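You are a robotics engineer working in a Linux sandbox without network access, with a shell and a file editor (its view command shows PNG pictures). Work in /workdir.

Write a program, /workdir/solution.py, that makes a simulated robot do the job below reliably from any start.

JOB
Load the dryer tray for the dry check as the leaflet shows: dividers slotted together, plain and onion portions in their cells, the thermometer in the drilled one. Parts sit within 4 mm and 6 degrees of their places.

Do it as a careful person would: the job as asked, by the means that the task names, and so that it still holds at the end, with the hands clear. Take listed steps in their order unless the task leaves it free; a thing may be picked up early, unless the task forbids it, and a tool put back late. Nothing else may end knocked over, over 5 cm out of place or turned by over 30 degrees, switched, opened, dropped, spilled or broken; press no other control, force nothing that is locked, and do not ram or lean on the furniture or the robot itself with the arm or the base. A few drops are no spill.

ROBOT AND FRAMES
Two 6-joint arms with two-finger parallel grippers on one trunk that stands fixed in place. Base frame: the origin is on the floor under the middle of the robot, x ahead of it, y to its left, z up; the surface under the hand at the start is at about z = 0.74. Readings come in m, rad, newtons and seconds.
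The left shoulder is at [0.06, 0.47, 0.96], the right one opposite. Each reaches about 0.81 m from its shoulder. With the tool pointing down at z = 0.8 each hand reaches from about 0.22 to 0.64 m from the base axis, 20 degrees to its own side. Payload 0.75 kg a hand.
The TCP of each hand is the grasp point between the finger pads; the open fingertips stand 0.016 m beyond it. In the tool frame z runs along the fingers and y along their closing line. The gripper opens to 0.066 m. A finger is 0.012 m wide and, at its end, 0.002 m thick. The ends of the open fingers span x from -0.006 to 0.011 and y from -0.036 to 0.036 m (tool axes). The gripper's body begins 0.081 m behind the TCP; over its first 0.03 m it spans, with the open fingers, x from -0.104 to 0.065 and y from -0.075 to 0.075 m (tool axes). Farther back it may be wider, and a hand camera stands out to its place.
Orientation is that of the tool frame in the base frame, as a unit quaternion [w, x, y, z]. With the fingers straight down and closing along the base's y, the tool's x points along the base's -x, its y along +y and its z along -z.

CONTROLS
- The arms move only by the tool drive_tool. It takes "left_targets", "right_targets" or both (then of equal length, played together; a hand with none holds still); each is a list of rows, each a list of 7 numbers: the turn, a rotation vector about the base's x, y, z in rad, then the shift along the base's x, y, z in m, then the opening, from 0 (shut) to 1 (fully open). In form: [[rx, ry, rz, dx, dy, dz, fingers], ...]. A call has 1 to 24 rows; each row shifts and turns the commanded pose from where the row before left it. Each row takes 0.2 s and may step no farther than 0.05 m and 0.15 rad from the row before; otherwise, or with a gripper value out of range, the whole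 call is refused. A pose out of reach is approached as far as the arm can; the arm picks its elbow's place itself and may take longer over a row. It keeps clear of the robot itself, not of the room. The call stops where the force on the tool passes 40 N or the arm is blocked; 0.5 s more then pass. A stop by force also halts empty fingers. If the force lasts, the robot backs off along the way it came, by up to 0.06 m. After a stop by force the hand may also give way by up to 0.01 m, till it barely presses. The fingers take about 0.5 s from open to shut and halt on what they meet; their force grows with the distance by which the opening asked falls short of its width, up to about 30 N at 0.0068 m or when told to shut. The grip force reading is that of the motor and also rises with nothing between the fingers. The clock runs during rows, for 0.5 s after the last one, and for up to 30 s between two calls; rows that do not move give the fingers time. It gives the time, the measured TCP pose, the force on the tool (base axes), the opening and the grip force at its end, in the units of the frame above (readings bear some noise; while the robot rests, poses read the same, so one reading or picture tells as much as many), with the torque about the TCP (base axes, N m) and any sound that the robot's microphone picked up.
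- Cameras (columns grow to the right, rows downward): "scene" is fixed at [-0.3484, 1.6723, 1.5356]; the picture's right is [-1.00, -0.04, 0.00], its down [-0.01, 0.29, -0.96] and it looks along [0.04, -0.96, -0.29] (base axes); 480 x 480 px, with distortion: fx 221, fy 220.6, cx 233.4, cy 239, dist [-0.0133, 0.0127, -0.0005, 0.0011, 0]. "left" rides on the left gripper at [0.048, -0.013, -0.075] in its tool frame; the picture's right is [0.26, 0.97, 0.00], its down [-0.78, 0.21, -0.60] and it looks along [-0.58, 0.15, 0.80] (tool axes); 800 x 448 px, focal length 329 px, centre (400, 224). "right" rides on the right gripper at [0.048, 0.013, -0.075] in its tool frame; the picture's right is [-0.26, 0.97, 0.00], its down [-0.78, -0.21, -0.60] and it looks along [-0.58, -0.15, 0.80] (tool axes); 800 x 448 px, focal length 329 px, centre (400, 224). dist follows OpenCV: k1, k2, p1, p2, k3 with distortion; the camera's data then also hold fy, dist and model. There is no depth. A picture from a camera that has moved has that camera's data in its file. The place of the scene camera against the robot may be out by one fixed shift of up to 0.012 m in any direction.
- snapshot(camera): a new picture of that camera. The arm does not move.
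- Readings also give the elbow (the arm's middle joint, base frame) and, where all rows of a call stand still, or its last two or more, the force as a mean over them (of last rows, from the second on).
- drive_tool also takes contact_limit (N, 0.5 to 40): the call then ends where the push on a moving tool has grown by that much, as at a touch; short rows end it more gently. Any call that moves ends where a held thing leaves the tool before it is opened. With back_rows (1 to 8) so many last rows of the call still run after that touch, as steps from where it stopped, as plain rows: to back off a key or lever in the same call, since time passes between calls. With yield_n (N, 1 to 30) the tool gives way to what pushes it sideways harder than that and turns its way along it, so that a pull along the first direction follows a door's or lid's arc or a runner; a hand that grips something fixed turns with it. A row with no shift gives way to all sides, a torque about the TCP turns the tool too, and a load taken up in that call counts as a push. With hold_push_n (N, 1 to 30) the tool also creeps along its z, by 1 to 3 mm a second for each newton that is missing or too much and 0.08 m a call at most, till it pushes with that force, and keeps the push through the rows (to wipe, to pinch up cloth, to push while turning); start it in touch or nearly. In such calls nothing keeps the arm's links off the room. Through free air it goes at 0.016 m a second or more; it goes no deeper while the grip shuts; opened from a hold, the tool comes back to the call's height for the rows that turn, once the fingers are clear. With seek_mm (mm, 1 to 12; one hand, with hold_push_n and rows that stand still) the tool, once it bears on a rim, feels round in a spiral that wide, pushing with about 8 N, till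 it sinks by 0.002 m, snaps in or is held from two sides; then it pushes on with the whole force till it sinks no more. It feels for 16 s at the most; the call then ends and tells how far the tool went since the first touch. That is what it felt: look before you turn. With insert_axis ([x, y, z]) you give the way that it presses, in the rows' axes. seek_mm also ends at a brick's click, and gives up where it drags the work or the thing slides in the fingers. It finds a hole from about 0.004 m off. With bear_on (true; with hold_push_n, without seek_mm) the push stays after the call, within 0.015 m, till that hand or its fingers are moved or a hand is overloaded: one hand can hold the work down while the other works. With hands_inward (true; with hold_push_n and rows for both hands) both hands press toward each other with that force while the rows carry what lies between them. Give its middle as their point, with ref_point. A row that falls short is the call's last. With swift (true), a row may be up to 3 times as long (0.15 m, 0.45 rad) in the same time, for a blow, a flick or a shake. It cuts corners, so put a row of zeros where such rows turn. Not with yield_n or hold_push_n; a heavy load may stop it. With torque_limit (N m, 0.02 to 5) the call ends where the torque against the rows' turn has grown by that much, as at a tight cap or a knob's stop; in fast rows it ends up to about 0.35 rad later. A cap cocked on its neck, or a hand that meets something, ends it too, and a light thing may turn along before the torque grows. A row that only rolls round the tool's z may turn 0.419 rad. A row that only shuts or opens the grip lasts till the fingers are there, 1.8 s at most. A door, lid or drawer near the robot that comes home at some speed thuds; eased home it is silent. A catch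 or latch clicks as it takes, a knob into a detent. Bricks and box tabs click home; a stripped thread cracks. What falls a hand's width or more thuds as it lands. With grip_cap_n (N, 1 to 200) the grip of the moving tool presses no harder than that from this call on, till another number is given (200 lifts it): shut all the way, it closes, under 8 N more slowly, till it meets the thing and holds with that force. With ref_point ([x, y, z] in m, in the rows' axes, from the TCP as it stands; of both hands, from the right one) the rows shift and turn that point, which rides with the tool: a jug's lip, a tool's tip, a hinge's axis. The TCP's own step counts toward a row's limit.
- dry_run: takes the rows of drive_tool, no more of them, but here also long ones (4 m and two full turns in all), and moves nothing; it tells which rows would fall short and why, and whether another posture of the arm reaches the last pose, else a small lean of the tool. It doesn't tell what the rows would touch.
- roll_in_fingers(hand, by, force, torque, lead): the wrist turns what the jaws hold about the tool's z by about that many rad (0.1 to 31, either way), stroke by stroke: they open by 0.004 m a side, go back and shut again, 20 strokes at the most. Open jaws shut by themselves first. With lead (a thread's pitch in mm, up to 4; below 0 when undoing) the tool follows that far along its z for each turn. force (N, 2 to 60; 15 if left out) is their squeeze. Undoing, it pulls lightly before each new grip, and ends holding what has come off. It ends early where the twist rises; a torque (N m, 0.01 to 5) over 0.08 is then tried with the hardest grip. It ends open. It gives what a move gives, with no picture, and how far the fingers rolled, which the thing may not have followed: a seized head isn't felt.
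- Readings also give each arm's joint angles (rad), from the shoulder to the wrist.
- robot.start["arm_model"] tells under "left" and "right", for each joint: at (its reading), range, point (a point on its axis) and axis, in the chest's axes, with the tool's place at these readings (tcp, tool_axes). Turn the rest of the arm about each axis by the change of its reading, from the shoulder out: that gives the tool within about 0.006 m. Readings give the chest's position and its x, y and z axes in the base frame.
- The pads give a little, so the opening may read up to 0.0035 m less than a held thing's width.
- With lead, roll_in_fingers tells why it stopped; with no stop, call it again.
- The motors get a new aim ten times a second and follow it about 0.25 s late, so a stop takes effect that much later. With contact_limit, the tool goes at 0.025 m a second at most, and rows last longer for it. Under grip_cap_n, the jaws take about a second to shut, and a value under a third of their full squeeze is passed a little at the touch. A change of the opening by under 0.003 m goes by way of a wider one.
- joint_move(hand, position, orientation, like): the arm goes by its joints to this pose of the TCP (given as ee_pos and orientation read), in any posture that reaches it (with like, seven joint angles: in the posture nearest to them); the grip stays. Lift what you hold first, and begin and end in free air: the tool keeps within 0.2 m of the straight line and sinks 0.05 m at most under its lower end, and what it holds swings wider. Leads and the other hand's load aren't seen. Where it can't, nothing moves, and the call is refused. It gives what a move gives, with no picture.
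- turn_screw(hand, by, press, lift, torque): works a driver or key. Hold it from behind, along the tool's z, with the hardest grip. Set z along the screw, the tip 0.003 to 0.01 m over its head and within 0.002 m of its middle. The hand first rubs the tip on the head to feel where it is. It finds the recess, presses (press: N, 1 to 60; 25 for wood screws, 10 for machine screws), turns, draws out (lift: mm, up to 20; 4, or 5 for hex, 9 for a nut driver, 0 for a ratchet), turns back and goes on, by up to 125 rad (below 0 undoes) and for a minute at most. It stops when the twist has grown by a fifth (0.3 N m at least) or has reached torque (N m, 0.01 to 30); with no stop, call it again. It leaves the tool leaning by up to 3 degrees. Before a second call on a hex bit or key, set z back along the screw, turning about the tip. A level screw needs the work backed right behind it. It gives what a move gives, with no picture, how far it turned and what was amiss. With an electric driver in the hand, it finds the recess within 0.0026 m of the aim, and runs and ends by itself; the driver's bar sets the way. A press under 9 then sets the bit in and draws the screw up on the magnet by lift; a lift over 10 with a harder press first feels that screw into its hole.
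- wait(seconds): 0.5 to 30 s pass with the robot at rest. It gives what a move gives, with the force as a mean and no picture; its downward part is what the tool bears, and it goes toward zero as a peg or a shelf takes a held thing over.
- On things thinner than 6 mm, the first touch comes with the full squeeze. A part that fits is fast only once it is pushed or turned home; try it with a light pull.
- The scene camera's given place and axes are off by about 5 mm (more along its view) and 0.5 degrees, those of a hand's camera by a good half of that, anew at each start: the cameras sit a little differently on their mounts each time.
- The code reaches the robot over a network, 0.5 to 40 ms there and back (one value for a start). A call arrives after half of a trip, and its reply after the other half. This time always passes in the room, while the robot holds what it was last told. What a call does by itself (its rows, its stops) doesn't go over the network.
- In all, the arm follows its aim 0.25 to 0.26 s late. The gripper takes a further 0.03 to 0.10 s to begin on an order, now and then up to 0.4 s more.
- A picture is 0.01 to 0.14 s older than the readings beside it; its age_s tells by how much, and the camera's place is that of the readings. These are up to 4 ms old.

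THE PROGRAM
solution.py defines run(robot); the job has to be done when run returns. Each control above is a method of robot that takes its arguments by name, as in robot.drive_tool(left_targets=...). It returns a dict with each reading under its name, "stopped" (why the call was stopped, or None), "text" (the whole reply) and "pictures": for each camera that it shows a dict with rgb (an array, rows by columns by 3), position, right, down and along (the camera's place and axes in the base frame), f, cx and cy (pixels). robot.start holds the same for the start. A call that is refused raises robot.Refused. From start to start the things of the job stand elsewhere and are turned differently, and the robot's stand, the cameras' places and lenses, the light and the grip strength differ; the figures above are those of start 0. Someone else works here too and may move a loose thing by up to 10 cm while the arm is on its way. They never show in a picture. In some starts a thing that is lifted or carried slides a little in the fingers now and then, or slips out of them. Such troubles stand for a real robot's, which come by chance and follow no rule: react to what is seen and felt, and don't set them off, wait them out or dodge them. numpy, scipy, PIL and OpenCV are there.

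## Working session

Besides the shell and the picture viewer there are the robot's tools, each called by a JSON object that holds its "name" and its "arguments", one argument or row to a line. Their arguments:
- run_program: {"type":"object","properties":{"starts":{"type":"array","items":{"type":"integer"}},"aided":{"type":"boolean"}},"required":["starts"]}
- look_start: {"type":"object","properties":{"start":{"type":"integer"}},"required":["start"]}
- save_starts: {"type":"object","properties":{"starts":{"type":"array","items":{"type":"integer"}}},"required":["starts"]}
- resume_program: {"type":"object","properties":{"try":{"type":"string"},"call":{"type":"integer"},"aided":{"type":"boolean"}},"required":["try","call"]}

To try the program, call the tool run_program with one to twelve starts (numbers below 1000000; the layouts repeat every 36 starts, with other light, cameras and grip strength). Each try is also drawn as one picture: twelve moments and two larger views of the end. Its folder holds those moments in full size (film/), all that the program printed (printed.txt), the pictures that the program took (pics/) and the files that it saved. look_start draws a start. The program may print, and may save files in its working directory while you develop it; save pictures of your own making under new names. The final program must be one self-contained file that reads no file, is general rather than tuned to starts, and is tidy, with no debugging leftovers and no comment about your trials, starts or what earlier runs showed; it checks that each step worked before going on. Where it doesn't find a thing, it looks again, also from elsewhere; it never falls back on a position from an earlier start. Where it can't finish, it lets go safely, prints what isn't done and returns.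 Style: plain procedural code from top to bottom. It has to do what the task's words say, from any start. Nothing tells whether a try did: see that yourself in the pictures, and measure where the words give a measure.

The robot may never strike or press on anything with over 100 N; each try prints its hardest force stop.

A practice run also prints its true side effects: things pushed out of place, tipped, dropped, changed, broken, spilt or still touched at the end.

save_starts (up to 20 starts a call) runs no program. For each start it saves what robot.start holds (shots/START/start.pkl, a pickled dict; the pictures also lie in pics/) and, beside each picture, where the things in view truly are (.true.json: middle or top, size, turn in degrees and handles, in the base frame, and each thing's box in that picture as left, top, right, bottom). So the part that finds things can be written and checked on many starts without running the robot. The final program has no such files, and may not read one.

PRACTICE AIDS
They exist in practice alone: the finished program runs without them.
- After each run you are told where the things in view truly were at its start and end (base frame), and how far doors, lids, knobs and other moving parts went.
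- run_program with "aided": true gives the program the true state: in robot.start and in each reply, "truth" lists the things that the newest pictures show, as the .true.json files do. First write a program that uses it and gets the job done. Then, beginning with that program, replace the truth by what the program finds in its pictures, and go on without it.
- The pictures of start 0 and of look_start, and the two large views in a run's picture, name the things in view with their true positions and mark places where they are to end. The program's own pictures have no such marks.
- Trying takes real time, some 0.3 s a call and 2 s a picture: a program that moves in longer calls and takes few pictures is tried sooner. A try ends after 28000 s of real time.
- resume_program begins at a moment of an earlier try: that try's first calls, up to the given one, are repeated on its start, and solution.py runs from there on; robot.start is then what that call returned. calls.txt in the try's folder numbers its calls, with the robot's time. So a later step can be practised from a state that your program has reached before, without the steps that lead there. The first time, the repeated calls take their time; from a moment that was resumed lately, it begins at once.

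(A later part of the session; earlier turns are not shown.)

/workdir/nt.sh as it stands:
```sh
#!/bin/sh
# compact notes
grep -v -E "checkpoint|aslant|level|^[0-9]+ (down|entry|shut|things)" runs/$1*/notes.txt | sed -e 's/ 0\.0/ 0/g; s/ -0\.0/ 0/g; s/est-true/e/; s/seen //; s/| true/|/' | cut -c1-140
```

{"name": "run_program", "arguments": {
  "starts": [14,42,51,40,45,48,49,52,54,55,56,57],
  "aided": true
}}

```text
start 14: the program ran to its end; ended at 995 s after 475 calls; force stops 0; side effects: none; picture: runs/030_start14/film.png
truly, at the start (base frame, m): dryer tray middle [0.629, 0.12, 0.758], turned -90.0 degrees; long divider middle [0.481, 0.12, 0.756], turned -90.0 degrees; cross divider middle [0.355, 0.142, 0.748], turned -90.0 degrees; cross divider middle [0.398, 0.005, 0.756], turned -90.0 degrees; cross divider middle [0.438, 0.235, 0.756], turned -90.0 degrees; cross divider middle [0.438, 0.005, 0.756], turned -90.0 degrees; plain beef portion middle [0.456, 0.436, 0.759], turned 3.0 degrees; plain beef portion middle [0.409, 0.572, 0.759], turned -94.0 degrees; plain beef portion middle [0.581, 0.435, 0.759], turned -2.0 degrees; plain beef portion middle [0.595, 0.539, 0.759], turned 57.0 degrees; onion beef portion middle [0.436, -0.195, 0.759], turned 3.0 degrees; onion beef portion middle [0.425, -0.319, 0.759], turned 10.0 degrees; onion beef portion middle [0.556, -0.195, 0.759], turned -5.0 degrees; onion beef portion middle [0.628, -0.415, 0.751], turned 4.0 degrees; onion beef portion middle [0.676, -0.195, 0.759], turned 3.0 degrees; drilled onion portion middle [0.689, -0.308, 0.759], turned 134.0 degrees
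truly, at the end (base frame, m): dryer tray middle [0.628, 0.121, 0.758], turned -90.0 degrees; long divider middle [0.629, 0.119, 0.759], turned -90.0 degrees; cross divider middle [0.433, 0.235, 0.756], turned -89.0 degrees; plain beef portion middle [0.456, 0.436, 0.759], turned 3.0 degrees; plain beef portion middle [0.409, 0.572, 0.759], turned -94.0 degrees; plain beef portion middle [0.581, 0.435, 0.759], turned -2.0 degrees; plain beef portion middle [0.595, 0.539, 0.759], turned 57.0 degrees; onion beef portion middle [0.436, -0.195, 0.759], turned 3.0 degrees; onion beef portion middle [0.425, -0.319, 0.759], turned 10.0 degrees; onion beef portion middle [0.556, -0.195, 0.759], turned -5.0 degrees; onion beef portion middle [0.628, -0.415, 0.751], turned 4.0 degrees; onion beef portion middle [0.676, -0.195, 0.759], turned 3.0 degrees; drilled onion portion middle [0.689, -0.308, 0.759], turned 134.0 degrees; button thermometer middle [0.413, 0.384, 0.763], turned -10.0 degrees; thermometer stand middle [0.686, 0.48, 0.758], turned -90.0 degrees
Trouble: the cross sits badly in the fingers
Trouble: the cross sits badly in the fingers
Trouble: the cross sits badly in the fingers
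Trouble: the cross sits badly in the fingers
Trouble: the cross sits badly in the fingers
Trouble: the cross sits badly in the fingers
Trouble: the cross sits badly in the fingers
Trouble: the cross sits badly in the fingers
Trouble: the cross sits badly in the fingers
Trouble: the cross sits badly in the fingers
Trouble: the cross sits badly in the fingers
Trouble: the cross sits badly in the fingers
Trouble: the cross sits badly in the fingers
Trouble: the cross sits badly in the fingers
Trouble: the cross sits badly in the fingers
Trouble: the cross is not where it was
Not done: 4 cross divider(s) not in place; 4 plain portion(s) not in place; 5 onion portion(s) not in place; 1 drilled portion(s) not in place; the tray not back in its place; the thermometer not seen standing in its hole.
calls 475 pictures 119 real s 1633 cpu 253

start 42: the program ran to its end; ended at 1168 s after 526 calls; force stops 0; side effects: none; picture: runs/030_start42/film.png
truly, at the start (base frame, m): dryer tray middle [0.628, 0.07, 0.758], turned -90.0 degrees; long divider middle [0.48, 0.07, 0.756], turned -90.0 degrees; cross divider middle [0.397, 0.185, 0.756], turned -90.0 degrees; cross divider middle [0.398, -0.045, 0.756], turned -90.0 degrees; cross divider middle [0.437, 0.185, 0.756], turned -90.0 degrees; cross divider middle [0.438, -0.045, 0.756], turned -90.0 degrees; plain beef portion middle [0.548, 0.573, 0.751], turned -177.0 degrees; plain beef portion middle [0.397, 0.449, 0.759], turned 177.0 degrees; plain beef portion middle [0.58, 0.385, 0.759], turned -2.0 degrees; plain beef portion middle [0.58, 0.475, 0.759], turned 5.0 degrees; onion beef portion middle [0.436, -0.245, 0.759], turned 3.0 degrees; onion beef portion middle [0.43, -0.453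, 0.751], turned -107.0 degrees; onion beef portion middle [0.556, -0.245, 0.759], turned -5.0 degrees; onion beef portion middle [0.554, -0.428, 0.751], turned -148.0 degrees; onion beef portion middle [0.708, -0.25, 0.759], turned 170.0 degrees; drilled onion portion middle [0.676, -0.335, 0.759], turned -2.0 degrees
truly, at the end (base frame, m): dryer tray middle [0.628, 0.07, 0.758], turned -90.0 degrees; long divider middle [0.628, 0.07, 0.759], turned -90.0 degrees; cross divider middle [0.397, 0.185, 0.756], turned -90.0 degrees; cross divider middle [0.398, -0.045, 0.756], turned -90.0 degrees; cross divider middle [0.437, 0.185, 0.756], turned -90.0 degrees; cross divider middle [0.442, -0.038, 0.756], turned -80.0 degrees; plain beef portion middle [0.548, 0.573, 0.751], turned -177.0 degrees; plain beef portion middle [0.397, 0.449, 0.759], turned 177.0 degrees; plain beef portion middle [0.58, 0.385, 0.759], turned -2.0 degrees; plain beef portion middle [0.58, 0.475, 0.759], turned 5.0 degrees; onion beef portion middle [0.436, -0.245, 0.759], turned 3.0 degrees; onion beef portion middle [0.43, -0.453, 0.751], turned -107.0 degrees; onion beef portion middle [0.556, -0.245, 0.759], turned -5.0 degrees; onion beef portion middle [0.554, -0.428, 0.751], turned -148.0 degrees; onion beef portion middle [0.708, -0.25, 0.759], turned 170.0 degrees; drilled onion portion middle [0.676, -0.335, 0.759], turned -2.0 degrees
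Trouble: the cross sits badly in the fingers
Trouble: the cross sits badly in the fingers
Trouble: the cross sits badly in the fingers
Trouble: the cross sits badly in the fingers
Trouble: the cross sits badly in the fingers
Trouble: the cross sits badly in the fingers
Trouble: the cross sits badly in the fingers
Trouble: the cross sits badly in the fingers
Trouble: the cross sits badly in the fingers
Trouble: the cross sits badly in the fingers
Trouble: the cross sits badly in the fingers
Trouble: the cross sits badly in the fingers
Trouble: the cross sits badly in the fingers
Trouble: the cross sits badly in the fingers
Trouble: the cross sits badly in the fingers
Trouble: the cross sits badly in the fingers
Not done: 4 cross divider(s) not in place; 4 plain portion(s) not in place; 5 onion portion(s) not in place; 1 drilled portion(s) not in place; the tray not back in its place; the thermometer not seen standing in its hole.
calls 526 pictures 120 real s 1766 cpu 248

start 51: the program ran to its end; ended at 1187 s after 532 calls; force stops 0; side effects: none; picture: runs/030_start51/film.png
truly, at the start (base frame, m): dryer tray middle [0.628, 0.07, 0.758], turned -90.0 degrees; long divider middle [0.48, 0.07, 0.756], turned -90.0 degrees; cross divider middle [0.397, 0.185, 0.756], turned -90.0 degrees; cross divider middle [0.398, -0.045, 0.756], turned -90.0 degrees; cross divider middle [0.437, 0.185, 0.756], turned -90.0 degrees; cross divider middle [0.438, -0.045, 0.756], turned -90.0 degrees; plain beef portion middle [0.5, 0.432, 0.759], turned 97.0 degrees; plain beef portion middle [0.505, 0.593, 0.751], turned 135.0 degrees; plain beef portion middle [0.594, 0.401, 0.759], turned 177.0 degrees; plain beef portion middle [0.775, 0.469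, 0.755], turned -54.0 degrees; onion beef portion middle [0.436, -0.245, 0.759], turned 3.0 degrees; onion beef portion middle [0.485, -0.445, 0.751], turned 30.0 degrees; onion beef portion middle [0.556, -0.245, 0.759], turned -5.0 degrees; onion beef portion middle [0.556, -0.335, 0.759], turned 2.0 degrees; onion beef portion middle [0.695, -0.337, 0.759], turned -88.0 degrees; drilled onion portion middle [0.618, -0.448, 0.751], turned -24.0 degrees
truly, at the end (base frame, m): dryer tray middle [0.628, 0.072, 0.758], turned -90.0 degrees; long divider middle [0.629, 0.072, 0.759], turned -90.0 degrees; cross divider middle [0.397, 0.185, 0.756], turned -90.0 degrees; cross divider middle [0.437, 0.185, 0.756], turned -90.0 degrees; plain beef portion middle [0.5, 0.432, 0.759], turned 97.0 degrees; plain beef portion middle [0.505, 0.593, 0.751], turned 135.0 degrees; plain beef portion middle [0.594, 0.401, 0.759], turned 177.0 degrees; plain beef portion middle [0.775, 0.469, 0.755], turned -54.0 degrees; onion beef portion middle [0.436, -0.245, 0.759], turned 3.0 degrees; onion beef portion middle [0.485, -0.445, 0.751], turned 30.0 degrees; onion beef portion middle [0.556, -0.245, 0.759], turned -5.0 degrees; onion beef portion middle [0.556, -0.335, 0.759], turned 2.0 degrees; onion beef portion middle [0.695, -0.337, 0.759], turned -88.0 degrees; drilled onion portion middle [0.618, -0.448, 0.751], turned -24.0 degrees; button thermometer middle [0.651, 0.608, 0.76], turned -24.0 degrees; thermometer stand middle [0.685, 0.43, 0.758], turned -90.0 degrees
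Trouble: the cross sits badly in the fingers
Trouble: the cross sits badly in the fingers
Trouble: the cross sits badly in the fingers
Trouble: the cross sits badly in the fingers
Trouble: the cross sits badly in the fingers
Trouble: the cross sits badly in the fingers
Trouble: the cross sits badly in the fingers
Trouble: the cross sits badly in the fingers
Trouble: the cross sits badly in the fingers
Trouble: the cross sits badly in the fingers
Trouble: the cross sits badly in the fingers
Trouble: the cross sits badly in the fingers
Trouble: the cross sits badly in the fingers
Trouble: the cross sits badly in the fingers
Trouble: the cross sits badly in the fingers
Trouble: the cross sits badly in the fingers
Not done: 4 cross divider(s) not in place; 4 plain portion(s) not in place; 5 onion portion(s) not in place; 1 drilled portion(s) not in place; the tray not back in its place; the thermometer not seen standing in its hole.
calls 532 pictures 120 real s 1680 cpu 246

start 40: the program ran to its end; ended at 1132 s after 511 calls; force stops 0; side effects: none; picture: runs/030_start40/film.png
truly, at the start (base frame, m): dryer tray middle [0.579, 0.02, 0.758], turned -90.0 degrees; long divider middle [0.43, 0.02, 0.756], turned -90.0 degrees; cross divider middle [0.348, 0.135, 0.756], turned -90.0 degrees; cross divider middle [0.348, -0.095, 0.756], turned -90.0 degrees; cross divider middle [0.388, 0.135, 0.756], turned -90.0 degrees; cross divider middle [0.388, -0.095, 0.756], turned -90.0 degrees; plain beef portion middle [0.406, 0.335, 0.759], turned 4.0 degrees; plain beef portion middle [0.382, 0.517, 0.755], turned -53.0 degrees; plain beef portion middle [0.531, 0.335, 0.759], turned -2.0 degrees; plain beef portion middle [0.605, 0.485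, 0.757], turned 44.0 degrees; onion beef portion middle [0.457, -0.487, 0.751], turned 28.0 degrees; onion beef portion middle [0.342, -0.447, 0.757], turned -96.0 degrees; onion beef portion middle [0.348, -0.254, 0.759], turned -13.0 degrees; onion beef portion middle [0.472, -0.316, 0.759], turned -54.0 degrees; onion beef portion middle [0.618, -0.489, 0.751], turned 20.0 degrees; drilled onion portion middle [0.626, -0.385, 0.759], turned -2.0 degrees
truly, at the end (base frame, m): dryer tray middle [0.582, 0.02, 0.758], turned -89.0 degrees; long divider middle [0.581, 0.019, 0.759], turned -90.0 degrees; cross divider middle [0.348, 0.135, 0.756], turned -90.0 degrees; cross divider middle [0.374, 0.161, 0.756], turned -88.0 degrees; plain beef portion middle [0.406, 0.335, 0.759], turned 4.0 degrees; plain beef portion middle [0.382, 0.517, 0.755], turned -53.0 degrees; plain beef portion middle [0.531, 0.335, 0.759], turned -2.0 degrees; plain beef portion middle [0.605, 0.485, 0.757], turned 44.0 degrees; onion beef portion middle [0.457, -0.487, 0.751], turned 28.0 degrees; onion beef portion middle [0.342, -0.447, 0.757], turned -96.0 degrees; onion beef portion middle [0.348, -0.254, 0.759], turned -13.0 degrees; onion beef portion middle [0.472, -0.316, 0.759], turned -54.0 degrees; onion beef portion middle [0.618, -0.489, 0.751], turned 20.0 degrees; drilled onion portion middle [0.626, -0.385, 0.759], turned -2.0 degrees; button thermometer middle [0.745, 0.473, 0.76], turned -54.0 degrees; thermometer stand middle [0.636, 0.38, 0.758], turned -90.0 degrees
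Trouble: the cross sits badly in the fingers
Trouble: the cross sits badly in the fingers
Trouble: the cross sits badly in the fingers
Trouble: the cross sits badly in the fingers
Trouble: the cross sits badly in the fingers
Trouble: the cross sits badly in the fingers
Trouble: the cross sits badly in the fingers
Trouble: the cross sits badly in the fingers
Trouble: the cross sits badly in the fingers
Trouble: the cross sits badly in the fingers
Trouble: the cross sits badly in the fingers
Trouble: the cross sits badly in the fingers
Trouble: the cross sits badly in the fingers
Trouble: the cross sits badly in the fingers
Trouble: the cross sits badly in the fingers
Trouble: the cross sits badly in the fingers
Not done: 3 cross divider(s) not in place; 4 plain portion(s) not in place; 5 onion portion(s) not in place; 1 drilled portion(s) not in place; the tray not back in its place; the thermometer not seen standing in its hole.
calls 511 pictures 120 real s 1793 cpu 302

start 45: the program ran to its end; ended at 1036 s after 482 calls; force stops 0; side effects: none; picture: runs/030_start45/film.png
truly, at the start (base frame, m): dryer tray middle [0.528, 0.12, 0.758], turned -90.0 degrees; long divider middle [0.38, 0.12, 0.756], turned -90.0 degrees; cross divider middle [0.297, 0.235, 0.756], turned -90.0 degrees; cross divider middle [0.287, 0.037, 0.756], turned -99.0 degrees; cross divider middle [0.337, 0.235, 0.756], turned -90.0 degrees; cross divider middle [0.337, 0.005, 0.756], turned -90.0 degrees; plain beef portion middle [0.306, 0.422, 0.759], turned -99.0 degrees; plain beef portion middle [0.359, 0.615, 0.755], turned 47.0 degrees; plain beef portion middle [0.462, 0.441, 0.759], turned -169.0 degrees; plain beef portion middle [0.527,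 0.582, 0.757], turned 136.0 degrees; onion beef portion middle [0.336, -0.195, 0.759], turned 3.0 degrees; onion beef portion middle [0.301, -0.32, 0.759], turned -99.0 degrees; onion beef portion middle [0.46, -0.371, 0.751], turned -171.0 degrees; onion beef portion middle [0.446, -0.255, 0.759], turned -82.0 degrees; onion beef portion middle [0.604, -0.194, 0.759], turned -7.0 degrees; drilled onion portion middle [0.582, -0.339, 0.757], turned 12.0 degrees
truly, at the end (base frame, m): dryer tray middle [0.529, 0.12, 0.758], turned -90.0 degrees; long divider middle [0.53, 0.119, 0.759], turned -90.0 degrees; cross divider middle [0.297, 0.235, 0.756], turned -90.0 degrees; cross divider middle [0.287, 0.037, 0.756], turned -99.0 degrees; cross divider middle [0.329, 0.253, 0.756], turned -90.0 degrees; cross divider middle [0.328, 0.009, 0.756], turned -92.0 degrees; plain beef portion middle [0.306, 0.422, 0.759], turned -99.0 degrees; plain beef portion middle [0.359, 0.615, 0.755], turned 47.0 degrees; plain beef portion middle [0.462, 0.441, 0.759], turned -169.0 degrees; plain beef portion middle [0.527, 0.582, 0.757], turned 136.0 degrees; onion beef portion middle [0.319, -0.228, 0.759], turned 2.0 degrees; onion beef portion middle [0.301, -0.32, 0.759], turned -99.0 degrees; onion beef portion middle [0.46, -0.371, 0.751], turned -171.0 degrees; onion beef portion middle [0.446, -0.255, 0.759], turned -82.0 degrees; onion beef portion middle [0.604, -0.194, 0.759], turned -7.0 degrees; drilled onion portion middle [0.582, -0.339, 0.757], turned 12.0 degrees
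Trouble: the cross sits badly in the fingers
Trouble: the cross sits badly in the fingers
Trouble: the cross sits badly in the fingers
Trouble: the cross sits badly in the fingers
Trouble: the cross sits badly in the fingers
Trouble: the cross sits badly in the fingers
Trouble: the cross sits badly in the fingers
Trouble: the cross sits badly in the fingers
Trouble: the cross sits badly in the fingers
Trouble: the cross sits badly in the fingers
Trouble: the cross sits badly in the fingers
Trouble: the cross sits badly in the fingers
Trouble: the cross sits badly in the fingers
Trouble: the cross sits badly in the fingers
Trouble: the cross sits badly in the fingers
Trouble: the cross sits badly in the fingers
Not done: 4 cross divider(s) not in place; 4 plain portion(s) not in place; 5 onion portion(s) not in place; 1 drilled portion(s) not in place; the tray not back in its place; the thermometer not seen standing in its hole.
calls 482 pictures 130 real s 1730 cpu 275

start 48: the program ran to its end; ended at 1153 s after 492 calls; force stops 0; side effects: none; picture: runs/030_start48/film.png
truly, at the start (base frame, m): dryer tray middle [0.578, 0.07, 0.758], turned -90.0 degrees; long divider middle [0.43, 0.07, 0.756], turned -90.0 degrees; cross divider middle [0.347, 0.185, 0.756], turned -90.0 degrees; cross divider middle [0.348, -0.045, 0.756], turned -90.0 degrees; cross divider middle [0.387, 0.185, 0.756], turned -90.0 degrees; cross divider middle [0.388, -0.045, 0.756], turned -90.0 degrees; plain beef portion middle [0.346, 0.356, 0.759], turned 50.0 degrees; plain beef portion middle [0.392, 0.544, 0.756], turned 164.0 degrees; plain beef portion middle [0.53, 0.385, 0.759], turned -2.0 degrees; plain beef portion middle [0.553, 0.519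, 0.759], turned 28.0 degrees; onion beef portion middle [0.334, -0.239, 0.759], turned 102.0 degrees; onion beef portion middle [0.362, -0.388, 0.758], turned 81.0 degrees; onion beef portion middle [0.506, -0.245, 0.759], turned -5.0 degrees; onion beef portion middle [0.52, -0.403, 0.756], turned 89.0 degrees; onion beef portion middle [0.626, -0.245, 0.759], turned 3.0 degrees; drilled onion portion middle [0.61, -0.368, 0.759], turned -176.0 degrees
truly, at the end (base frame, m): 
Trouble: the cross sits badly in the fingers
Trouble: the cross sits badly in the fingers
Trouble: the cross sits badly in the fingers
Trouble: the cross sits badly in the fingers
Trouble: the cross sits badly in the fingers
Trouble: the cross sits badly in the fingers
Trouble: the cross sits badly in the fingers
Trouble: the cross sits badly in the fingers
Trouble: the cross sits badly in the fingers
Trouble: the cross sits badly in the fingers
Trouble: the cross sits badly in the fingers
Trouble: the cross sits badly in the fingers
Trouble: the cross sits badly in the fingers
Trouble: the cross sits badly in the fingers
Trouble: the cross sits badly in the fingers
Trouble: the cross sits badly in the fingers
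Not done: 4 cross divider(s) not in place; 4 plain portion(s) not in place; 5 onion portion(s) not in place; 1 drilled portion(s) not in place; the tray not back in its place; the thermometer not seen standing in its hole.
calls 492 pictures 116 real s 1748 cpu 274

start 49: the program ran to its end; ended at 1145 s after 490 calls; force stops 0; side effects: none; picture: runs/030_start49/film.png
truly, at the start (base frame, m): dryer tray middle [0.529, 0.07, 0.758], turned -90.0 degrees; long divider middle [0.381, 0.07, 0.756], turned -90.0 degrees; cross divider middle [0.298, 0.185, 0.756], turned -90.0 degrees; cross divider middle [0.298, -0.045, 0.756], turned -90.0 degrees; cross divider middle [0.338, 0.185, 0.756], turned -90.0 degrees; cross divider middle [0.338, -0.045, 0.756], turned -90.0 degrees; plain beef portion middle [0.356, 0.385, 0.759], turned 4.0 degrees; plain beef portion middle [0.307, 0.482, 0.759], turned -6.0 degrees; plain beef portion middle [0.489, 0.419, 0.759], turned 40.0 degrees; plain beef portion middle [0.516, 0.565, 0.755], turned -65.0 degrees; onion beef portion middle [0.293, -0.221, 0.759], turned 90.0 degrees; onion beef portion middle [0.306, -0.356, 0.759], turned -104.0 degrees; onion beef portion middle [0.438, -0.271, 0.759], turned 101.0 degrees; onion beef portion middle [0.426, -0.401, 0.756], turned -89.0 degrees; onion beef portion middle [0.547, -0.458, 0.751], turned -22.0 degrees; drilled onion portion middle [0.58, -0.281, 0.759], turned 18.0 degrees
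truly, at the end (base frame, m): dryer tray middle [0.529, 0.07, 0.758], turned -90.0 degrees; long divider middle [0.529, 0.069, 0.759], turned -90.0 degrees; cross divider middle [0.53, 0.02, 0.759], turned -179.0 degrees; cross divider middle [0.324, -0.031, 0.756], turned -93.0 degrees; plain beef portion middle [0.356, 0.385, 0.759], turned 4.0 degrees; plain beef portion middle [0.307, 0.482, 0.759], turned -6.0 degrees; plain beef portion middle [0.489, 0.419, 0.759], turned 40.0 degrees; plain beef portion middle [0.516, 0.565, 0.755], turned -65.0 degrees; onion beef portion middle [0.306, -0.356, 0.759], turned -104.0 degrees; onion beef portion middle [0.438, -0.271, 0.759], turned 101.0 degrees; onion beef portion middle [0.426, -0.401, 0.756], turned -89.0 degrees; onion beef portion middle [0.547, -0.458, 0.751], turned -22.0 degrees; drilled onion portion middle [0.58, -0.281, 0.759], turned 18.0 degrees; thermometer stand middle [0.586, 0.43, 0.758], turned -90.0 degrees
Trouble: the cross sits badly in the fingers
Trouble: the cross sits badly in the fingers
Trouble: the cross sits badly in the fingers
Trouble: the cross sits badly in the fingers
Trouble: the cross sits badly in the fingers
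Trouble: the cross sits badly in the fingers
Trouble: the cross sits badly in the fingers
Trouble: the cross sits badly in the fingers
Trouble: the cross sits badly in the fingers
Trouble: the cross sits badly in the fingers
Trouble: the cross sits badly in the fingers
Trouble: the cross sits badly in the fingers
Trouble: the cross sits badly in the fingers
Trouble: the cross sits badly in the fingers
Trouble: the cross sits badly in the fingers
Trouble: the cross sits badly in the fingers
Not done: 3 cross divider(s) not in place; 4 plain portion(s) not in place; 5 onion portion(s) not in place; 1 drilled portion(s) not in place; the thermometer not seen standing in its hole.
calls 490 pictures 112 real s 1783 cpu 281

start 52: the program ran to its end; ended at 1007 s after 442 calls; force stops 0; side effects: none; picture: runs/030_start52/film.png
truly, at the start (base frame, m): dryer tray middle [0.529, 0.07, 0.758], turned -90.0 degrees; long divider middle [0.38, 0.07, 0.756], turned -90.0 degrees; cross divider middle [0.298, 0.185, 0.756], turned -90.0 degrees; cross divider middle [0.282, -0.024, 0.756], turned 93.0 degrees; cross divider middle [0.338, 0.185, 0.756], turned -90.0 degrees; cross divider middle [0.338, -0.045, 0.756], turned -90.0 degrees; plain beef portion middle [0.341, 0.384, 0.759], turned -176.0 degrees; plain beef portion middle [0.289, 0.537, 0.757], turned 95.0 degrees; plain beef portion middle [0.616, 0.519, 0.759], turned 143.0 degrees; plain beef portion middle [0.505, 0.442, 0.759], turned -110.0 degrees; onion beef portion middle [0.307, -0.231, 0.759], turned -89.0 degrees; onion beef portion middle [0.307, -0.353, 0.759], turned 27.0 degrees; onion beef portion middle [0.456, -0.245, 0.759], turned -5.0 degrees; onion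 beef portion middle [0.456, -0.335, 0.759], turned 2.0 degrees; onion beef portion middle [0.556, -0.282, 0.759], turned 90.0 degrees; drilled onion portion middle [0.573, -0.406, 0.756], turned 55.0 degrees
truly, at the end (base frame, m): dryer tray middle [0.529, 0.07, 0.758], turned -90.0 degrees; long divider middle [0.528, 0.069, 0.759], turned -90.0 degrees; cross divider middle [0.298, 0.185, 0.756], turned -90.0 degrees; cross divider middle [0.359, 0.123, 0.756], turned -85.0 degrees; plain beef portion middle [0.341, 0.384, 0.759], turned -176.0 degrees; plain beef portion middle [0.289, 0.537, 0.757], turned 95.0 degrees; plain beef portion middle [0.616, 0.519, 0.759], turned 143.0 degrees; plain beef portion middle [0.505, 0.442, 0.759], turned -110.0 degrees; onion beef portion middle [0.307, -0.231, 0.759], turned -89.0 degrees; onion beef portion middle [0.307, -0.353, 0.759], turned 27.0 degrees; onion beef portion middle [0.456, -0.245, 0.759], turned -5.0 degrees; onion beef portion middle [0.456, -0.335, 0.759], turned 2.0 degrees; onion beef portion middle [0.556, -0.282, 0.759], turned 90.0 degrees; drilled onion portion middle [0.573, -0.406, 0.756], turned 55.0 degrees; thermometer stand middle [0.586, 0.43, 0.758], turned -90.0 degrees
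Trouble: the cross sits badly in the fingers
Trouble: the cross sits badly in the fingers
Trouble: the cross sits badly in the fingers
Trouble: the cross sits badly in the fingers
Trouble: the cross sits badly in the fingers
Trouble: the cross sits badly in the fingers
Trouble: the cross sits badly in the fingers
Trouble: the cross sits badly in the fingers
Trouble: the cross sits badly in the fingers
Trouble: the cross is not where it was
Trouble: the cross sits badly in the fingers
Trouble: the cross sits badly in the fingers
Trouble: the cross sits badly in the fingers
Trouble: the cross sits badly in the fingers
Trouble: the cross sits badly in the fingers
Trouble: the cross sits badly in the fingers
Not done: 4 cross divider(s) not in place; 4 plain portion(s) not in place; 5 onion portion(s) not in place; 1 drilled portion(s) not in place; the thermometer not seen standing in its hole.
calls 442 pictures 105 real s 1631 cpu 243

start 54: the program ran to its end; ended at 483 s after 278 calls; force stops 0; side effects: none; picture: runs/030_start54/film.png
truly, at the start (base frame, m): dryer tray middle [0.579, 0.07, 0.758], turned -90.0 degrees; long divider middle [0.43, 0.07, 0.756], turned -90.0 degrees; cross divider middle [0.388, 0.185, 0.756], turned -90.0 degrees; cross divider middle [0.388, -0.045, 0.756], turned -90.0 degrees; plain beef portion middle [0.381, 0.403, 0.759], turned -149.0 degrees; plain beef portion middle [0.369, 0.54, 0.756], turned -142.0 degrees; plain beef portion middle [0.53, 0.385, 0.759], turned -2.0 degrees; plain beef portion middle [0.532, 0.515, 0.759], turned 85.0 degrees; onion beef portion middle [0.343, -0.226, 0.759], turned 55.0 degrees; onion beef portion middle [0.367, -0.355, 0.759], turned -56.0 degrees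; onion beef portion middle [0.53, -0.443, 0.751], turned -176.0 degrees; onion beef portion middle [0.528, -0.304, 0.759], turned -102.0 degrees; onion beef portion middle [0.626, -0.245, 0.759], turned 3.0 degrees; drilled onion portion middle [0.626, -0.335, 0.759], turned -2.0 degrees; green board middle [0.503, 0.07, 0.744], turned -90.0 degrees; thermometer stand middle [0.636, 0.43, 0.758], turned -90.0 degrees
truly, at the end (base frame, m): dryer tray middle [0.578, 0.07, 0.758], turned -90.0 degrees; long divider middle [0.578, 0.072, 0.759], turned -90.0 degrees; cross divider middle [0.577, -0.076, 0.759], turned 179.0 degrees; cross divider middle [0.491, -0.29, 0.776], turned -46.0 degrees; cross divider middle [0.578, 0.023, 0.759], turned 0.0 degrees; cross divider middle [0.578, 0.121, 0.759], turned 0.0 degrees; plain beef portion middle [0.381, 0.403, 0.759], turned -149.0 degrees; plain beef portion middle [0.369, 0.54, 0.756], turned -142.0 degrees; plain beef portion middle [0.53, 0.385, 0.759], turned -2.0 degrees; plain beef portion middle [0.532, 0.515, 0.759], turned 85.0 degrees; onion beef portion middle [0.356, -0.249, 0.759], turned 0.0 degrees; onion beef portion middle [0.367, -0.355, 0.759], turned -56.0 degrees; onion beef portion middle [0.53, -0.443, 0.751], turned -176.0 degrees; onion beef portion middle [0.528, -0.304, 0.759], turned -102.0 degrees; onion beef portion middle [0.626, -0.245, 0.759], turned 3.0 degrees; drilled onion portion middle [0.626, -0.335, 0.759], turned -2.0 degrees
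Trouble: no cross one can be brought to its place
Trouble: no cross one can be brought to its place
Trouble: no cross one can be brought to its place
Trouble: no cross one can be brought to its place
Trouble: no cross one can be brought to its place
Trouble: no cross one can be brought to its place
Trouble: no cross one can be brought to its place
Trouble: no cross one can be brought to its place
Trouble: no cross one can be brought to its place
Trouble: no cross one can be brought to its place
Trouble: no cross one can be brought to its place
Trouble: no cross one can be brought to its place
Trouble: no cross one can be brought to its place
Trouble: no cross one can be brought to its place
Trouble: no cross one can be brought to its place
Trouble: no cross one can be brought to its place
Not done: 1 cross divider(s) not in place; 4 plain portion(s) not in place; 5 onion portion(s) not in place; 1 drilled portion(s) not in place; the thermometer not seen standing in its hole.
calls 278 pictures 90 real s 1036 cpu 146

start 55: the program ran to its end; ended at 1354 s after 590 calls; force stops 0; side effects: bt cross0 on the floor; picture: runs/030_start55/film.png
truly, at the start (base frame, m): dryer tray middle [0.529, 0.02, 0.758], turned -90.0 degrees; long divider middle [0.38, 0.02, 0.756], turned -90.0 degrees; cross divider middle [0.281, 0.149, 0.756], turned -98.0 degrees; cross divider middle [0.338, 0.135, 0.756], turned -90.0 degrees; cross divider middle [0.338, -0.095, 0.756], turned -90.0 degrees; plain beef portion middle [0.305, 0.353, 0.759], turned 146.0 degrees; plain beef portion middle [0.309, 0.48, 0.758], turned 51.0 degrees; plain beef portion middle [0.467, 0.373, 0.759], turned 23.0 degrees; plain beef portion middle [0.472, 0.536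, 0.751], turned -31.0 degrees; onion beef portion middle [0.336, -0.295, 0.759], turned 3.0 degrees; onion beef portion middle [0.311, -0.418, 0.759], turned -71.0 degrees; onion beef portion middle [0.456, -0.295, 0.759], turned -5.0 degrees; onion beef portion middle [0.448, -0.47, 0.755], turned 48.0 degrees; onion beef portion middle [0.576, -0.295, 0.759], turned 3.0 degrees; drilled onion portion middle [0.573, -0.419, 0.759], turned 3.0 degrees; green board middle [0.453, 0.02, 0.744], turned -90.0 degrees
truly, at the end (base frame, m): dryer tray middle [0.529, 0.02, 0.758], turned -90.0 degrees; long divider middle [0.528, 0.019, 0.759], turned -89.0 degrees; plain beef portion middle [0.309, 0.48, 0.758], turned 51.0 degrees; plain beef portion middle [0.467, 0.373, 0.759], turned 23.0 degrees; plain beef portion middle [0.472, 0.536, 0.751], turned -31.0 degrees; onion beef portion middle [0.336, -0.295, 0.759], turned 3.0 degrees; onion beef portion middle [0.311, -0.418, 0.759], turned -71.0 degrees; onion beef portion middle [0.456, -0.295, 0.759], turned -5.0 degrees; onion beef portion middle [0.448, -0.47, 0.755], turned 48.0 degrees; onion beef portion middle [0.576, -0.295, 0.759], turned 3.0 degrees; drilled onion portion middle [0.573, -0.419, 0.759], turned 3.0 degrees; button thermometer middle [0.588, 0.532, 0.76], turned -10.0 degrees; thermometer stand middle [0.586, 0.38, 0.758], turned -90.0 degrees
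Trouble: the cross sits badly in the fingers
Trouble: the cross sits badly in the fingers
Trouble: the cross sits badly in the fingers
Trouble: the cross sits badly in the fingers
Trouble: the cross sits badly in the fingers
Trouble: the cross sits badly in the fingers
Trouble: the cross sits badly in the fingers
Trouble: the cross sits badly in the fingers
Trouble: the cross sits badly in the fingers
Trouble: the cross sits badly in the fingers
Trouble: the cross sits badly in the fingers
Trouble: the cross sits badly in the fingers
Trouble: the cross sits badly in the fingers
Trouble: the cross sits badly in the fingers
Trouble: cannot find every cross
Trouble: no cross one is left
Not done: 1 cross divider(s) not in place; 4 plain portion(s) not in place; 5 onion portion(s) not in place; 1 drilled portion(s) not in place; the thermometer not seen standing in its hole.
calls 590 pictures 199 real s 2063 cpu 419

start 56: the program ran to its end; ended at 1250 s after 558 calls; force stops 0; side effects: none; picture: runs/030_start56/film.png
truly, at the start (base frame, m): dryer tray middle [0.536, 0.028, 0.758], turned -91.0 degrees; long divider middle [0.388, 0.03, 0.756], turned -91.0 degrees; cross divider middle [0.306, 0.146, 0.756], turned -91.0 degrees; cross divider middle [0.346, 0.146, 0.756], turned -91.0 degrees; cross divider middle [0.343, -0.084, 0.756], turned -91.0 degrees; plain beef portion middle [0.367, 0.345, 0.759], turned 3.0 degrees; plain beef portion middle [0.339, 0.451, 0.759], turned -97.0 degrees; plain beef portion middle [0.495, 0.361, 0.759], turned -10.0 degrees; plain beef portion middle [0.584, 0.5, 0.756], turned 134.0 degrees; onion beef portion middle [0.338, -0.284, 0.759], turned 2.0 degrees; onion beef portion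 middle [0.354, -0.486, 0.751], turned 88.0 degrees; onion beef portion middle [0.597, -0.49, 0.751], turned -129.0 degrees; onion beef portion middle [0.452, -0.507, 0.751], turned -68.0 degrees; onion beef portion middle [0.578, -0.288, 0.759], turned 2.0 degrees; drilled onion portion middle [0.454, -0.311, 0.759], turned -108.0 degrees; button thermometer middle [0.404, 0.496, 0.764], turned 85.0 degrees
truly, at the end (base frame, m): dryer tray middle [0.536, 0.028, 0.758], turned -91.0 degrees; long divider middle [0.536, 0.03, 0.759], turned -90.0 degrees; cross divider middle [0.296, 0.176, 0.756], turned -96.0 degrees; cross divider middle [0.536, -0.118, 0.759], turned -180.0 degrees; cross divider middle [0.536, 0.08, 0.759], turned 0.0 degrees; plain beef portion middle [0.367, 0.345, 0.759], turned 3.0 degrees; plain beef portion middle [0.339, 0.451, 0.759], turned -97.0 degrees; plain beef portion middle [0.495, 0.361, 0.759], turned -10.0 degrees; plain beef portion middle [0.584, 0.5, 0.756], turned 134.0 degrees; onion beef portion middle [0.338, -0.284, 0.759], turned 2.0 degrees; onion beef portion middle [0.354, -0.486, 0.751], turned 88.0 degrees; onion beef portion middle [0.597, -0.49, 0.751], turned -129.0 degrees; onion beef portion middle [0.452, -0.507, 0.751], turned -68.0 degrees; onion beef portion middle [0.578, -0.288, 0.759], turned 2.0 degrees; drilled onion portion middle [0.454, -0.311, 0.759], turned -108.0 degrees; button thermometer middle [0.404, 0.496, 0.764], turned 85.0 degrees
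Trouble: the cross sits badly in the fingers
Trouble: the cross sits badly in the fingers
Trouble: the cross sits badly in the fingers
Trouble: the long is not where it was
Trouble: the cross sits badly in the fingers
Trouble: the cross sits badly in the fingers
Trouble: the cross sits badly in the fingers
Trouble: the cross sits badly in the fingers
Trouble: the cross sits badly in the fingers
Trouble: the cross sits badly in the fingers
Trouble: the cross sits badly in the fingers
Trouble: the cross sits badly in the fingers
Trouble: the cross sits badly in the fingers
Trouble: the cross sits badly in the fingers
Trouble: the cross sits badly in the fingers
Trouble: the cross sits badly in the fingers
Not done: 1 cross divider(s) not in place; 4 plain portion(s) not in place; 5 onion portion(s) not in place; 1 drilled portion(s) not in place; the tray not back in its place; the thermometer not seen standing in its hole.
calls 558 pictures 132 real s 1882 cpu 311

start 57: the program ran to its end; ended at 1340 s after 618 calls; force stops 0; side effects: bt cross0 on the floor; picture: runs/030_start57/film.png
truly, at the start (base frame, m): dryer tray middle [0.579, -0.03, 0.758], turned -90.0 degrees; long divider middle [0.43, -0.03, 0.756], turned -90.0 degrees; cross divider middle [0.323, 0.235, 0.756], turned 99.0 degrees; cross divider middle [0.348, -0.145, 0.756], turned -90.0 degrees; cross divider middle [0.388, 0.085, 0.756], turned -90.0 degrees; cross divider middle [0.388, -0.145, 0.756], turned -90.0 degrees; plain beef portion middle [0.501, 0.496, 0.751], turned 154.0 degrees; plain beef portion middle [0.362, 0.488, 0.751], turned -123.0 degrees; plain beef portion middle [0.531, 0.285, 0.759], turned -2.0 degrees; plain beef portion middle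 [0.531, 0.375, 0.759], turned 5.0 degrees; onion beef portion middle [0.354, -0.296, 0.759], turned 93.0 degrees; onion beef portion middle [0.365, -0.412, 0.759], turned 84.0 degrees; onion beef portion middle [0.474, -0.364, 0.759], turned 153.0 degrees; onion beef portion middle [0.483, -0.479, 0.759], turned -108.0 degrees; onion beef portion middle [0.626, -0.345, 0.759], turned 3.0 degrees; drilled onion portion middle [0.601, -0.528, 0.751], turned 15.0 degrees
truly, at the end (base frame, m): dryer tray middle [0.579, -0.03, 0.758], turned -90.0 degrees; long divider middle [0.58, -0.031, 0.759], turned -91.0 degrees; cross divider middle [-0.197, 0.17, 0.034], turned -158.0 degrees; cross divider middle [0.36, -0.089, 0.756], turned -89.0 degrees; cross divider middle [0.58, -0.079, 0.759], turned 179.0 degrees; cross divider middle [0.388, -0.145, 0.756], turned -90.0 degrees; plain beef portion middle [0.501, 0.496, 0.751], turned 154.0 degrees; plain beef portion middle [0.362, 0.488, 0.751], turned -123.0 degrees; plain beef portion middle [0.531, 0.285, 0.759], turned -2.0 degrees; plain beef portion middle [0.531, 0.375, 0.759], turned 5.0 degrees; onion beef portion middle [0.354, -0.296, 0.759], turned 93.0 degrees; onion beef portion middle [0.365, -0.412, 0.759], turned 84.0 degrees; onion beef portion middle [0.474, -0.364, 0.759], turned 153.0 degrees; onion beef portion middle [0.483, -0.479, 0.759], turned -108.0 degrees; onion beef portion middle [0.626, -0.345, 0.759], turned 3.0 degrees; drilled onion portion middle [0.601, -0.528, 0.751], turned 15.0 degrees
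Trouble: the cross sits badly in the fingers
Trouble: the cross sits badly in the fingers
Trouble: the cross sits badly in the fingers
Trouble: the cross sits badly in the fingers
Trouble: the cross is not where it was
Trouble: the cross sits badly in the fingers
Trouble: the cross sits badly in the fingers
Trouble: the cross sits badly in the fingers
Trouble: the cross sits badly in the fingers
Trouble: the cross sits badly in the fingers
Trouble: the cross sits badly in the fingers
Trouble: the cross sits badly in the fingers
Trouble: the cross sits badly in the fingers
Trouble: cannot find every cross
Trouble: cannot find every cross
Trouble: cannot find every cross
Not done: 3 cross divider(s) not in place; 4 plain portion(s) not in place; 5 onion portion(s) not in place; 1 drilled portion(s) not in place; the tray not back in its place; the thermometer not seen standing in its hole.
calls 618 pictures 227 real s 2218 cpu 473
```

```bash
cd /workdir && ./nt.sh 030_start42 | sed -n 16,50p; grep -h -E " held cross" runs/030*/notes.txt | awk '{split($11,a,"/"); print int(a[1]*10)/10, int(a[2]*10)/10}' | sort | uniq -c | sort -k1 -n -r | head
```

```text
107 placed long -1.2 -0.1 -0.2 0 0 0 0.82/0.88 n157 | 0 0 1 y0 t0 e 0.1 -1.2 -0.7 y-0.0
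107 == plan cross left lean40 off23 yaw0 cost 3.5 from 437.2 -45.5 756.0 gap 001 wanted 0.129
112 before cross 1.1 -0.7 0 0 0 0.2 0.76/0.95 n138 | 114 -131 -2 y0 t0 e 1.4 1.1 -0.7 y0.3
118 held cross -13.3 0.2 1.8 0.4 -6.7 0.3 0.32/0.10 n64 | 48 -2 79 y91 t1 e 1.5 11.0 7.0 y-1.4 44.00
122 TROUBLE the cross sits badly in the fingers 
132 found cross  0.73/0.14 n440 | 113 -130 -2 y1 t0 e 9.0 -0.2 -0.9 y0.1
132 found cross  0.88/0.97 n437 | 113 -130 -2 y1 t0 e 0.2 0.7 -0.8 y0.0
132 == plan cross left lean40 off23 yaw0 cost 3.4 from 439.0 -44.2 756.0 gap 002 wanted 0.129
137 before cross 1.1 -0.8 0 0 0 0.2 0.83/0.95 n133 | 113 -130 -2 y1 t0 e 1.0 1.8 -0.9 y0.2
147 held cross -15.1 0 -2.9 0.2 -9.4 0.2 0.33/0.12 n62 | 48 0 80 y91 t1 e 1.0 10.0 11.7 y-1.2 44.00
151 TROUBLE the cross sits badly in the fingers 
161 found cross  0.75/0.62 n444 | 112 -130 -2 y1 t0 e 3.3 0.4 -0.9 y0.3
161 == plan cross left lean40 off23 yaw0 cost 3.4 from 438.8 -43.7 756.0 gap 002 wanted 0.129
166 before cross 0.6 -1.4 0 0 0 0.1 0.74/0.96 n144 | 112 -130 -2 y1 t0 e 2.2 1.1 -0.9 y0.3
172 held cross -8.2 -0.1 1.7 0 -2.9 0 0.33/0.10 n62 | 47 1 80 y91 t1 e 1.7 7.6 3.0 y-0.7 44.00
176 TROUBLE the cross sits badly in the fingers 
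186 found cross  0.90/0.95 n452 | 112 -130 -2 y1 t0 e 1.5 1.2 -0.9 y0.7
186 == plan cross left lean40 off23 yaw0 cost 3.4 from 439.1 -43.5 756.0 gap 003 wanted 0.129
191 before cross 0.7 -1.4 0 0 0 0.1 0.76/0.96 n140 | 112 -130 -2 y1 t0 e 2.0 1.5 -0.8 y0.6
197 held cross -2.8 0.5 11.2 0.4 2.7 0.3 0.33/0.10 n62 | 47 2 79 y91 t1 e 0.7 9.7 -7.5 y-1.3 44.00
201 TROUBLE the cross sits badly in the fingers 
211 found cross  0.86/0.90 n437 | 114 -130 -2 y2 t0 e 0.9 1.1 -1.0 y0.7
211 == plan cross left lean40 off23 yaw0 cost 3.4 from 439.5 -45.1 756.0 gap 005 wanted 0.129
216 before cross 0.5 -1.4 0 0 0 0 0.79/0.98 n135 | 114 -130 -2 y2 t0 e 1.5 1.5 -0.9 y0.6
222 held cross -8.2 -0.1 1.6 0 -2.7 0 0.33/0.09 n66 | 47 2 80 y91 t1 e 1.4 7.6 3.8 y-0.8 44.00
226 TROUBLE the cross sits badly in the fingers 
236 found cross  0.92/0.95 n430 | 113 -131 -2 y3 t0 e 0.8 0.4 -1.0 y-0.2
236 == plan cross left lean40 off23 yaw0 cost 3.4 from 438.0 -44.5 756.0 gap 004 wanted 0.129
241 before cross 0.6 -1.2 0 0 0 0.1 0.79/0.95 n137 | 113 -131 -2 y3 t0 e 1.7 1.2 -0.9 y-0.1
247 held cross -8.1 0 1.7 0.1 -3.0 0.1 0.33/0.10 n65 | 48 2 80 y91 t1 e 1.3 8.0 2.7 y-0.9 44.00
251 TROUBLE the cross sits badly in the fingers 
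261 found cross  0.94/0.95 n431 | 113 -132 -2 y3 t0 e 0.8 1.3 -1.0 y0.7
261 == plan cross left lean40 off23 yaw0 cost 3.4 from 437.4 -44.0 756.0 gap 004 wanted 0.129
266 before cross 0.9 -0.9 0 0 0 0.2 0.74/0.95 n136 | 113 -132 -2 y3 t0 e 0.9 1.9 -1.0 y0.6
272 held cross -8.3 0 1.8 0.1 -3.0 0.1 0.33/0.10 n65 | 49 1 80 y91 t1 e 0.7 8.0 3.4 y-1.2 44.00
     55 0.4 0.6
     51 0.5 0.6
     19 0.3 0
     12 0.4 0.1
     11 0.3 0.1
      8 0.4 0.2
      7 0.5 0.2
      5 0.8 0.9
      5 0.4 0.5
      4 0.7 0.9
```

```bash
cd /workdir && ./nt.sh 030_start54 | sed -n 16,70p; cat mm.py wl.py
```

```text
96 lower again cross -0.5 -1.1 -2.1 
103 placed cross -1.0 0.3 0 0 0 0.2 0.76/0.97 n202 | 48 0 1 y90 t0 e 0.4 -2.0 -0.9 y0.3
103 == plan cross left lean10 off17 yaw0 cost 0.6 from 389.2 -46.4 756.1 gap 002 wanted 081
106 before cross 0.9 -0.8 0 0 0 0.2 0.78/0.92 n175 | 115 -131 -2 y0 t0 e 1.7 0.1 -0.8 y0.2
112 held cross -0.2 0.5 -0.4 -0.3 -0.8 0.4 0.73/0.67 n25 | -51 -3 75 y90 t0 e 1.5 0.6 0.3 y-0.4 00
116 held cross 0.7 0 0.1 -0.2 1.0 -0.2 0.61/0.97 n171 | -53 -3 28 y91 t1 e 1.2 -0.1 -0.3 y-0.5 00
120 lower cross -0.3 0.3 -2.3 
127 placed cross -1.1 0.3 -0.2 0 0 -0.3 0.75/0.95 n222 | -50 0 1 y90 t0 e 0 -2.2 -1.0 y-0.2
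127 == plan cross right lean40 off-23 yaw0 cost 3.4 from 349.8 183.8 756.0 gap 005 wanted 081
131 before cross 1.3 0.7 0 0 0 -0.1 0.80/0.93 n136 | -115 -171 -2 y0 t0 e 0.2 0.7 -1.0 y-0.2
137 held cross -0.1 -0.5 0.5 -0.2 -0.4 -0.8 0.67/0.62 n34 | 148 0 80 y-90 t0 e -0.1 -0.3 -0.1 y0.4 00
141 held cross 1.1 -0.2 0.1 0.2 0.8 0.1 0.89/0.98 n154 | 148 -1 29 y-90 t1 e 1.5 -1.8 -1.1 y-0.3 00
146 lower cross 0.7 0.6 -0.8 
153 placed cross -0.7 -1.6 -0.1 0 0 -0.3 0.70/0.87 n183 | 146 0 1 y-90 t0 e 2.7 -1.5 -1.0 y-0.2
153 == plan cross none gap 005 wanted 082
156 before portion 0.2 0 0 0 0 -0.1 0.93/0.93 n93 onion 0.84 0.95 q15 | 296 -176 1 y145 t0 e 2.5 -0.5 -1.0 y0.4
162 held portion -0.1 -0.3 -0.3 0.1 0.5 -0.1 0.90/0.96 n45 | 320 -164 77 y90 t1 e 2.0 -1.8 -0.9 y0.2 00
164 held portion 0.2 -0.2 -0.6 0 0.3 -0.1 0.88/0.89 n63 | 321 -164 31 y90 t1 e 2.5 -1.9 0.2 y0.3 00
166 lower portion -0.7 -0.2 -1.5 
171 placed portion 0.8 0.1 0 0 0 -0.1 0.93/0.93 n92 | 319 -163 1 y90 t0 e 3.2 -1.6 -1.0 y0.0
171 == plan cross none gap 035 wanted 082
175 before tray -1.3 0.2 0 0 0 0.3 0.71/0.46 n96 | 519 70 758 y-90 t0 e 1.5 0.9 1.0 y0.2
183 slid tray -0.4 -0.8 -1.6 
189 slid to tray 1.8 2.7 0 0 0 0.1 0.59/0.59 n135 | 485 70 758 y-90 t0 e 2.8 3.5 1.0 y0.3
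189 == plan cross none gap 001 wanted 048
193 before thermo 0.2 -4.9 0.1 0 0 0.1 0.30 at 350.4 39.0 762.8 tilt 92.4 ([0.554, 0.46, 0.757], 66)
201 held thermo -4.9 -0.4 -1.5 0 -0.2 0.1 0.60 at 428.3 -222.6 796.5 tilt 92.2
203 lower thermometer -1.1 0 -3.8 
208 placed thermo 1.1 0 3.8 0.2 -0.2 0
208 == plan cross none gap inf wanted 048
212 before tray -0.4 -0.5 0 0 0 0.1 0.69/0.40 n100 | 485 70 758 y-90 t0 e 2.4 3.0 1.0 y0.4
220 slid tray -1.9 -0.9 -2.0 
226 slid to tray 2.0 0.8 0 0 0 0.3 0.59/0.59 n135 | 439 73 758 y-89 t0 e 2.6 0.7 1.0 y-0.3
226 == plan cross none gap inf wanted 002
226 TROUBLE no cross one can be brought to its place 
257 == plan cross none gap inf wanted 001
257 TROUBLE no cross one can be brought to its place 
257 == plan cross none gap inf wanted 001
257 TROUBLE no cross one can be brought to its place 
257 == plan cross none gap inf wanted 001
257 TROUBLE no cross one can be brought to its place 
257 == plan cross none gap inf wanted 001
257 TROUBLE no cross one can be brought to its place 
257 == plan cross none gap inf wanted 001
257 TROUBLE no cross one can be brought to its place 
257 == plan cross none gap inf wanted 001
257 TROUBLE no cross one can be brought to its place 
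257 == plan cross none gap inf wanted 001
257 TROUBLE no cross one can be brought to its place 
257 == plan cross none gap inf wanted 001
257 TROUBLE no cross one can be brought to its place 
257 == plan cross none gap inf wanted 001
257 TROUBLE no cross one can be brought to its place 
257 == plan cross none gap inf wanted 001
257 TROUBLE no cross one can be brought to its place 
import sys,cv2,numpy as np,glob
# mm.py run cols scale names...
run=glob.glob(f'runs/{sys.argv[1]}*')[0];cols=int(sys.argv[2]);sc=float(sys.argv[3]);ims=[]
for n in sys.argv[4:]:
    n,_,j=n.partition('_')
    for f in sorted(glob.glob(f'{run}/m{int(n):04d}_{j or "*"}.jpg')): ims.append(cv2.resize(cv2.imread(f),None,fx=sc,fy=sc,interpolation=cv2.INTER_AREA if sc<1 else cv2.INTER_CUBIC))
while len(ims)%cols: ims.append(np.zeros_like(ims[0]))
cv2.imwrite('v/m.png',np.vstack([np.hstack(ims[i:i+cols]) for i in range(0,len(ims),cols)]))
import pickle,sys,glob,numpy as np
# wl.py run first last : widths, poses, sounds
L=pickle.load(open(glob.glob(f'runs/{sys.argv[1]}*')[0]+'/log.pkl','rb'))
for i in range(int(sys.argv[2]),int(sys.argv[3])+1):
    n,kw,r=L[i]
    if n=='drive_tool':
        s=[l for l in r['text'].split('\n') if 'sound' in l or 'heard' in l or 'thud' in l]
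        print(i,'+'.join(k[0] for k in kw),*['%s %s w%.1f f%.0f F%.0f'%(h[0],np.round(np.array(r[h+'_ee_pos'])*1000).astype(int),r[h+'_grip_width']*1000,r[h+'_grip_force'],np.linalg.norm(r[h+'_force'])) for h in('left','right')],(r['stopped'] or '')[:70],*s)
    else: print(i,n,kw,*[(x['centre'],x['tilt']) for x in r.get('truth',[]) if len(sys.argv)>4 and sys.argv[4] in x['name']])
```

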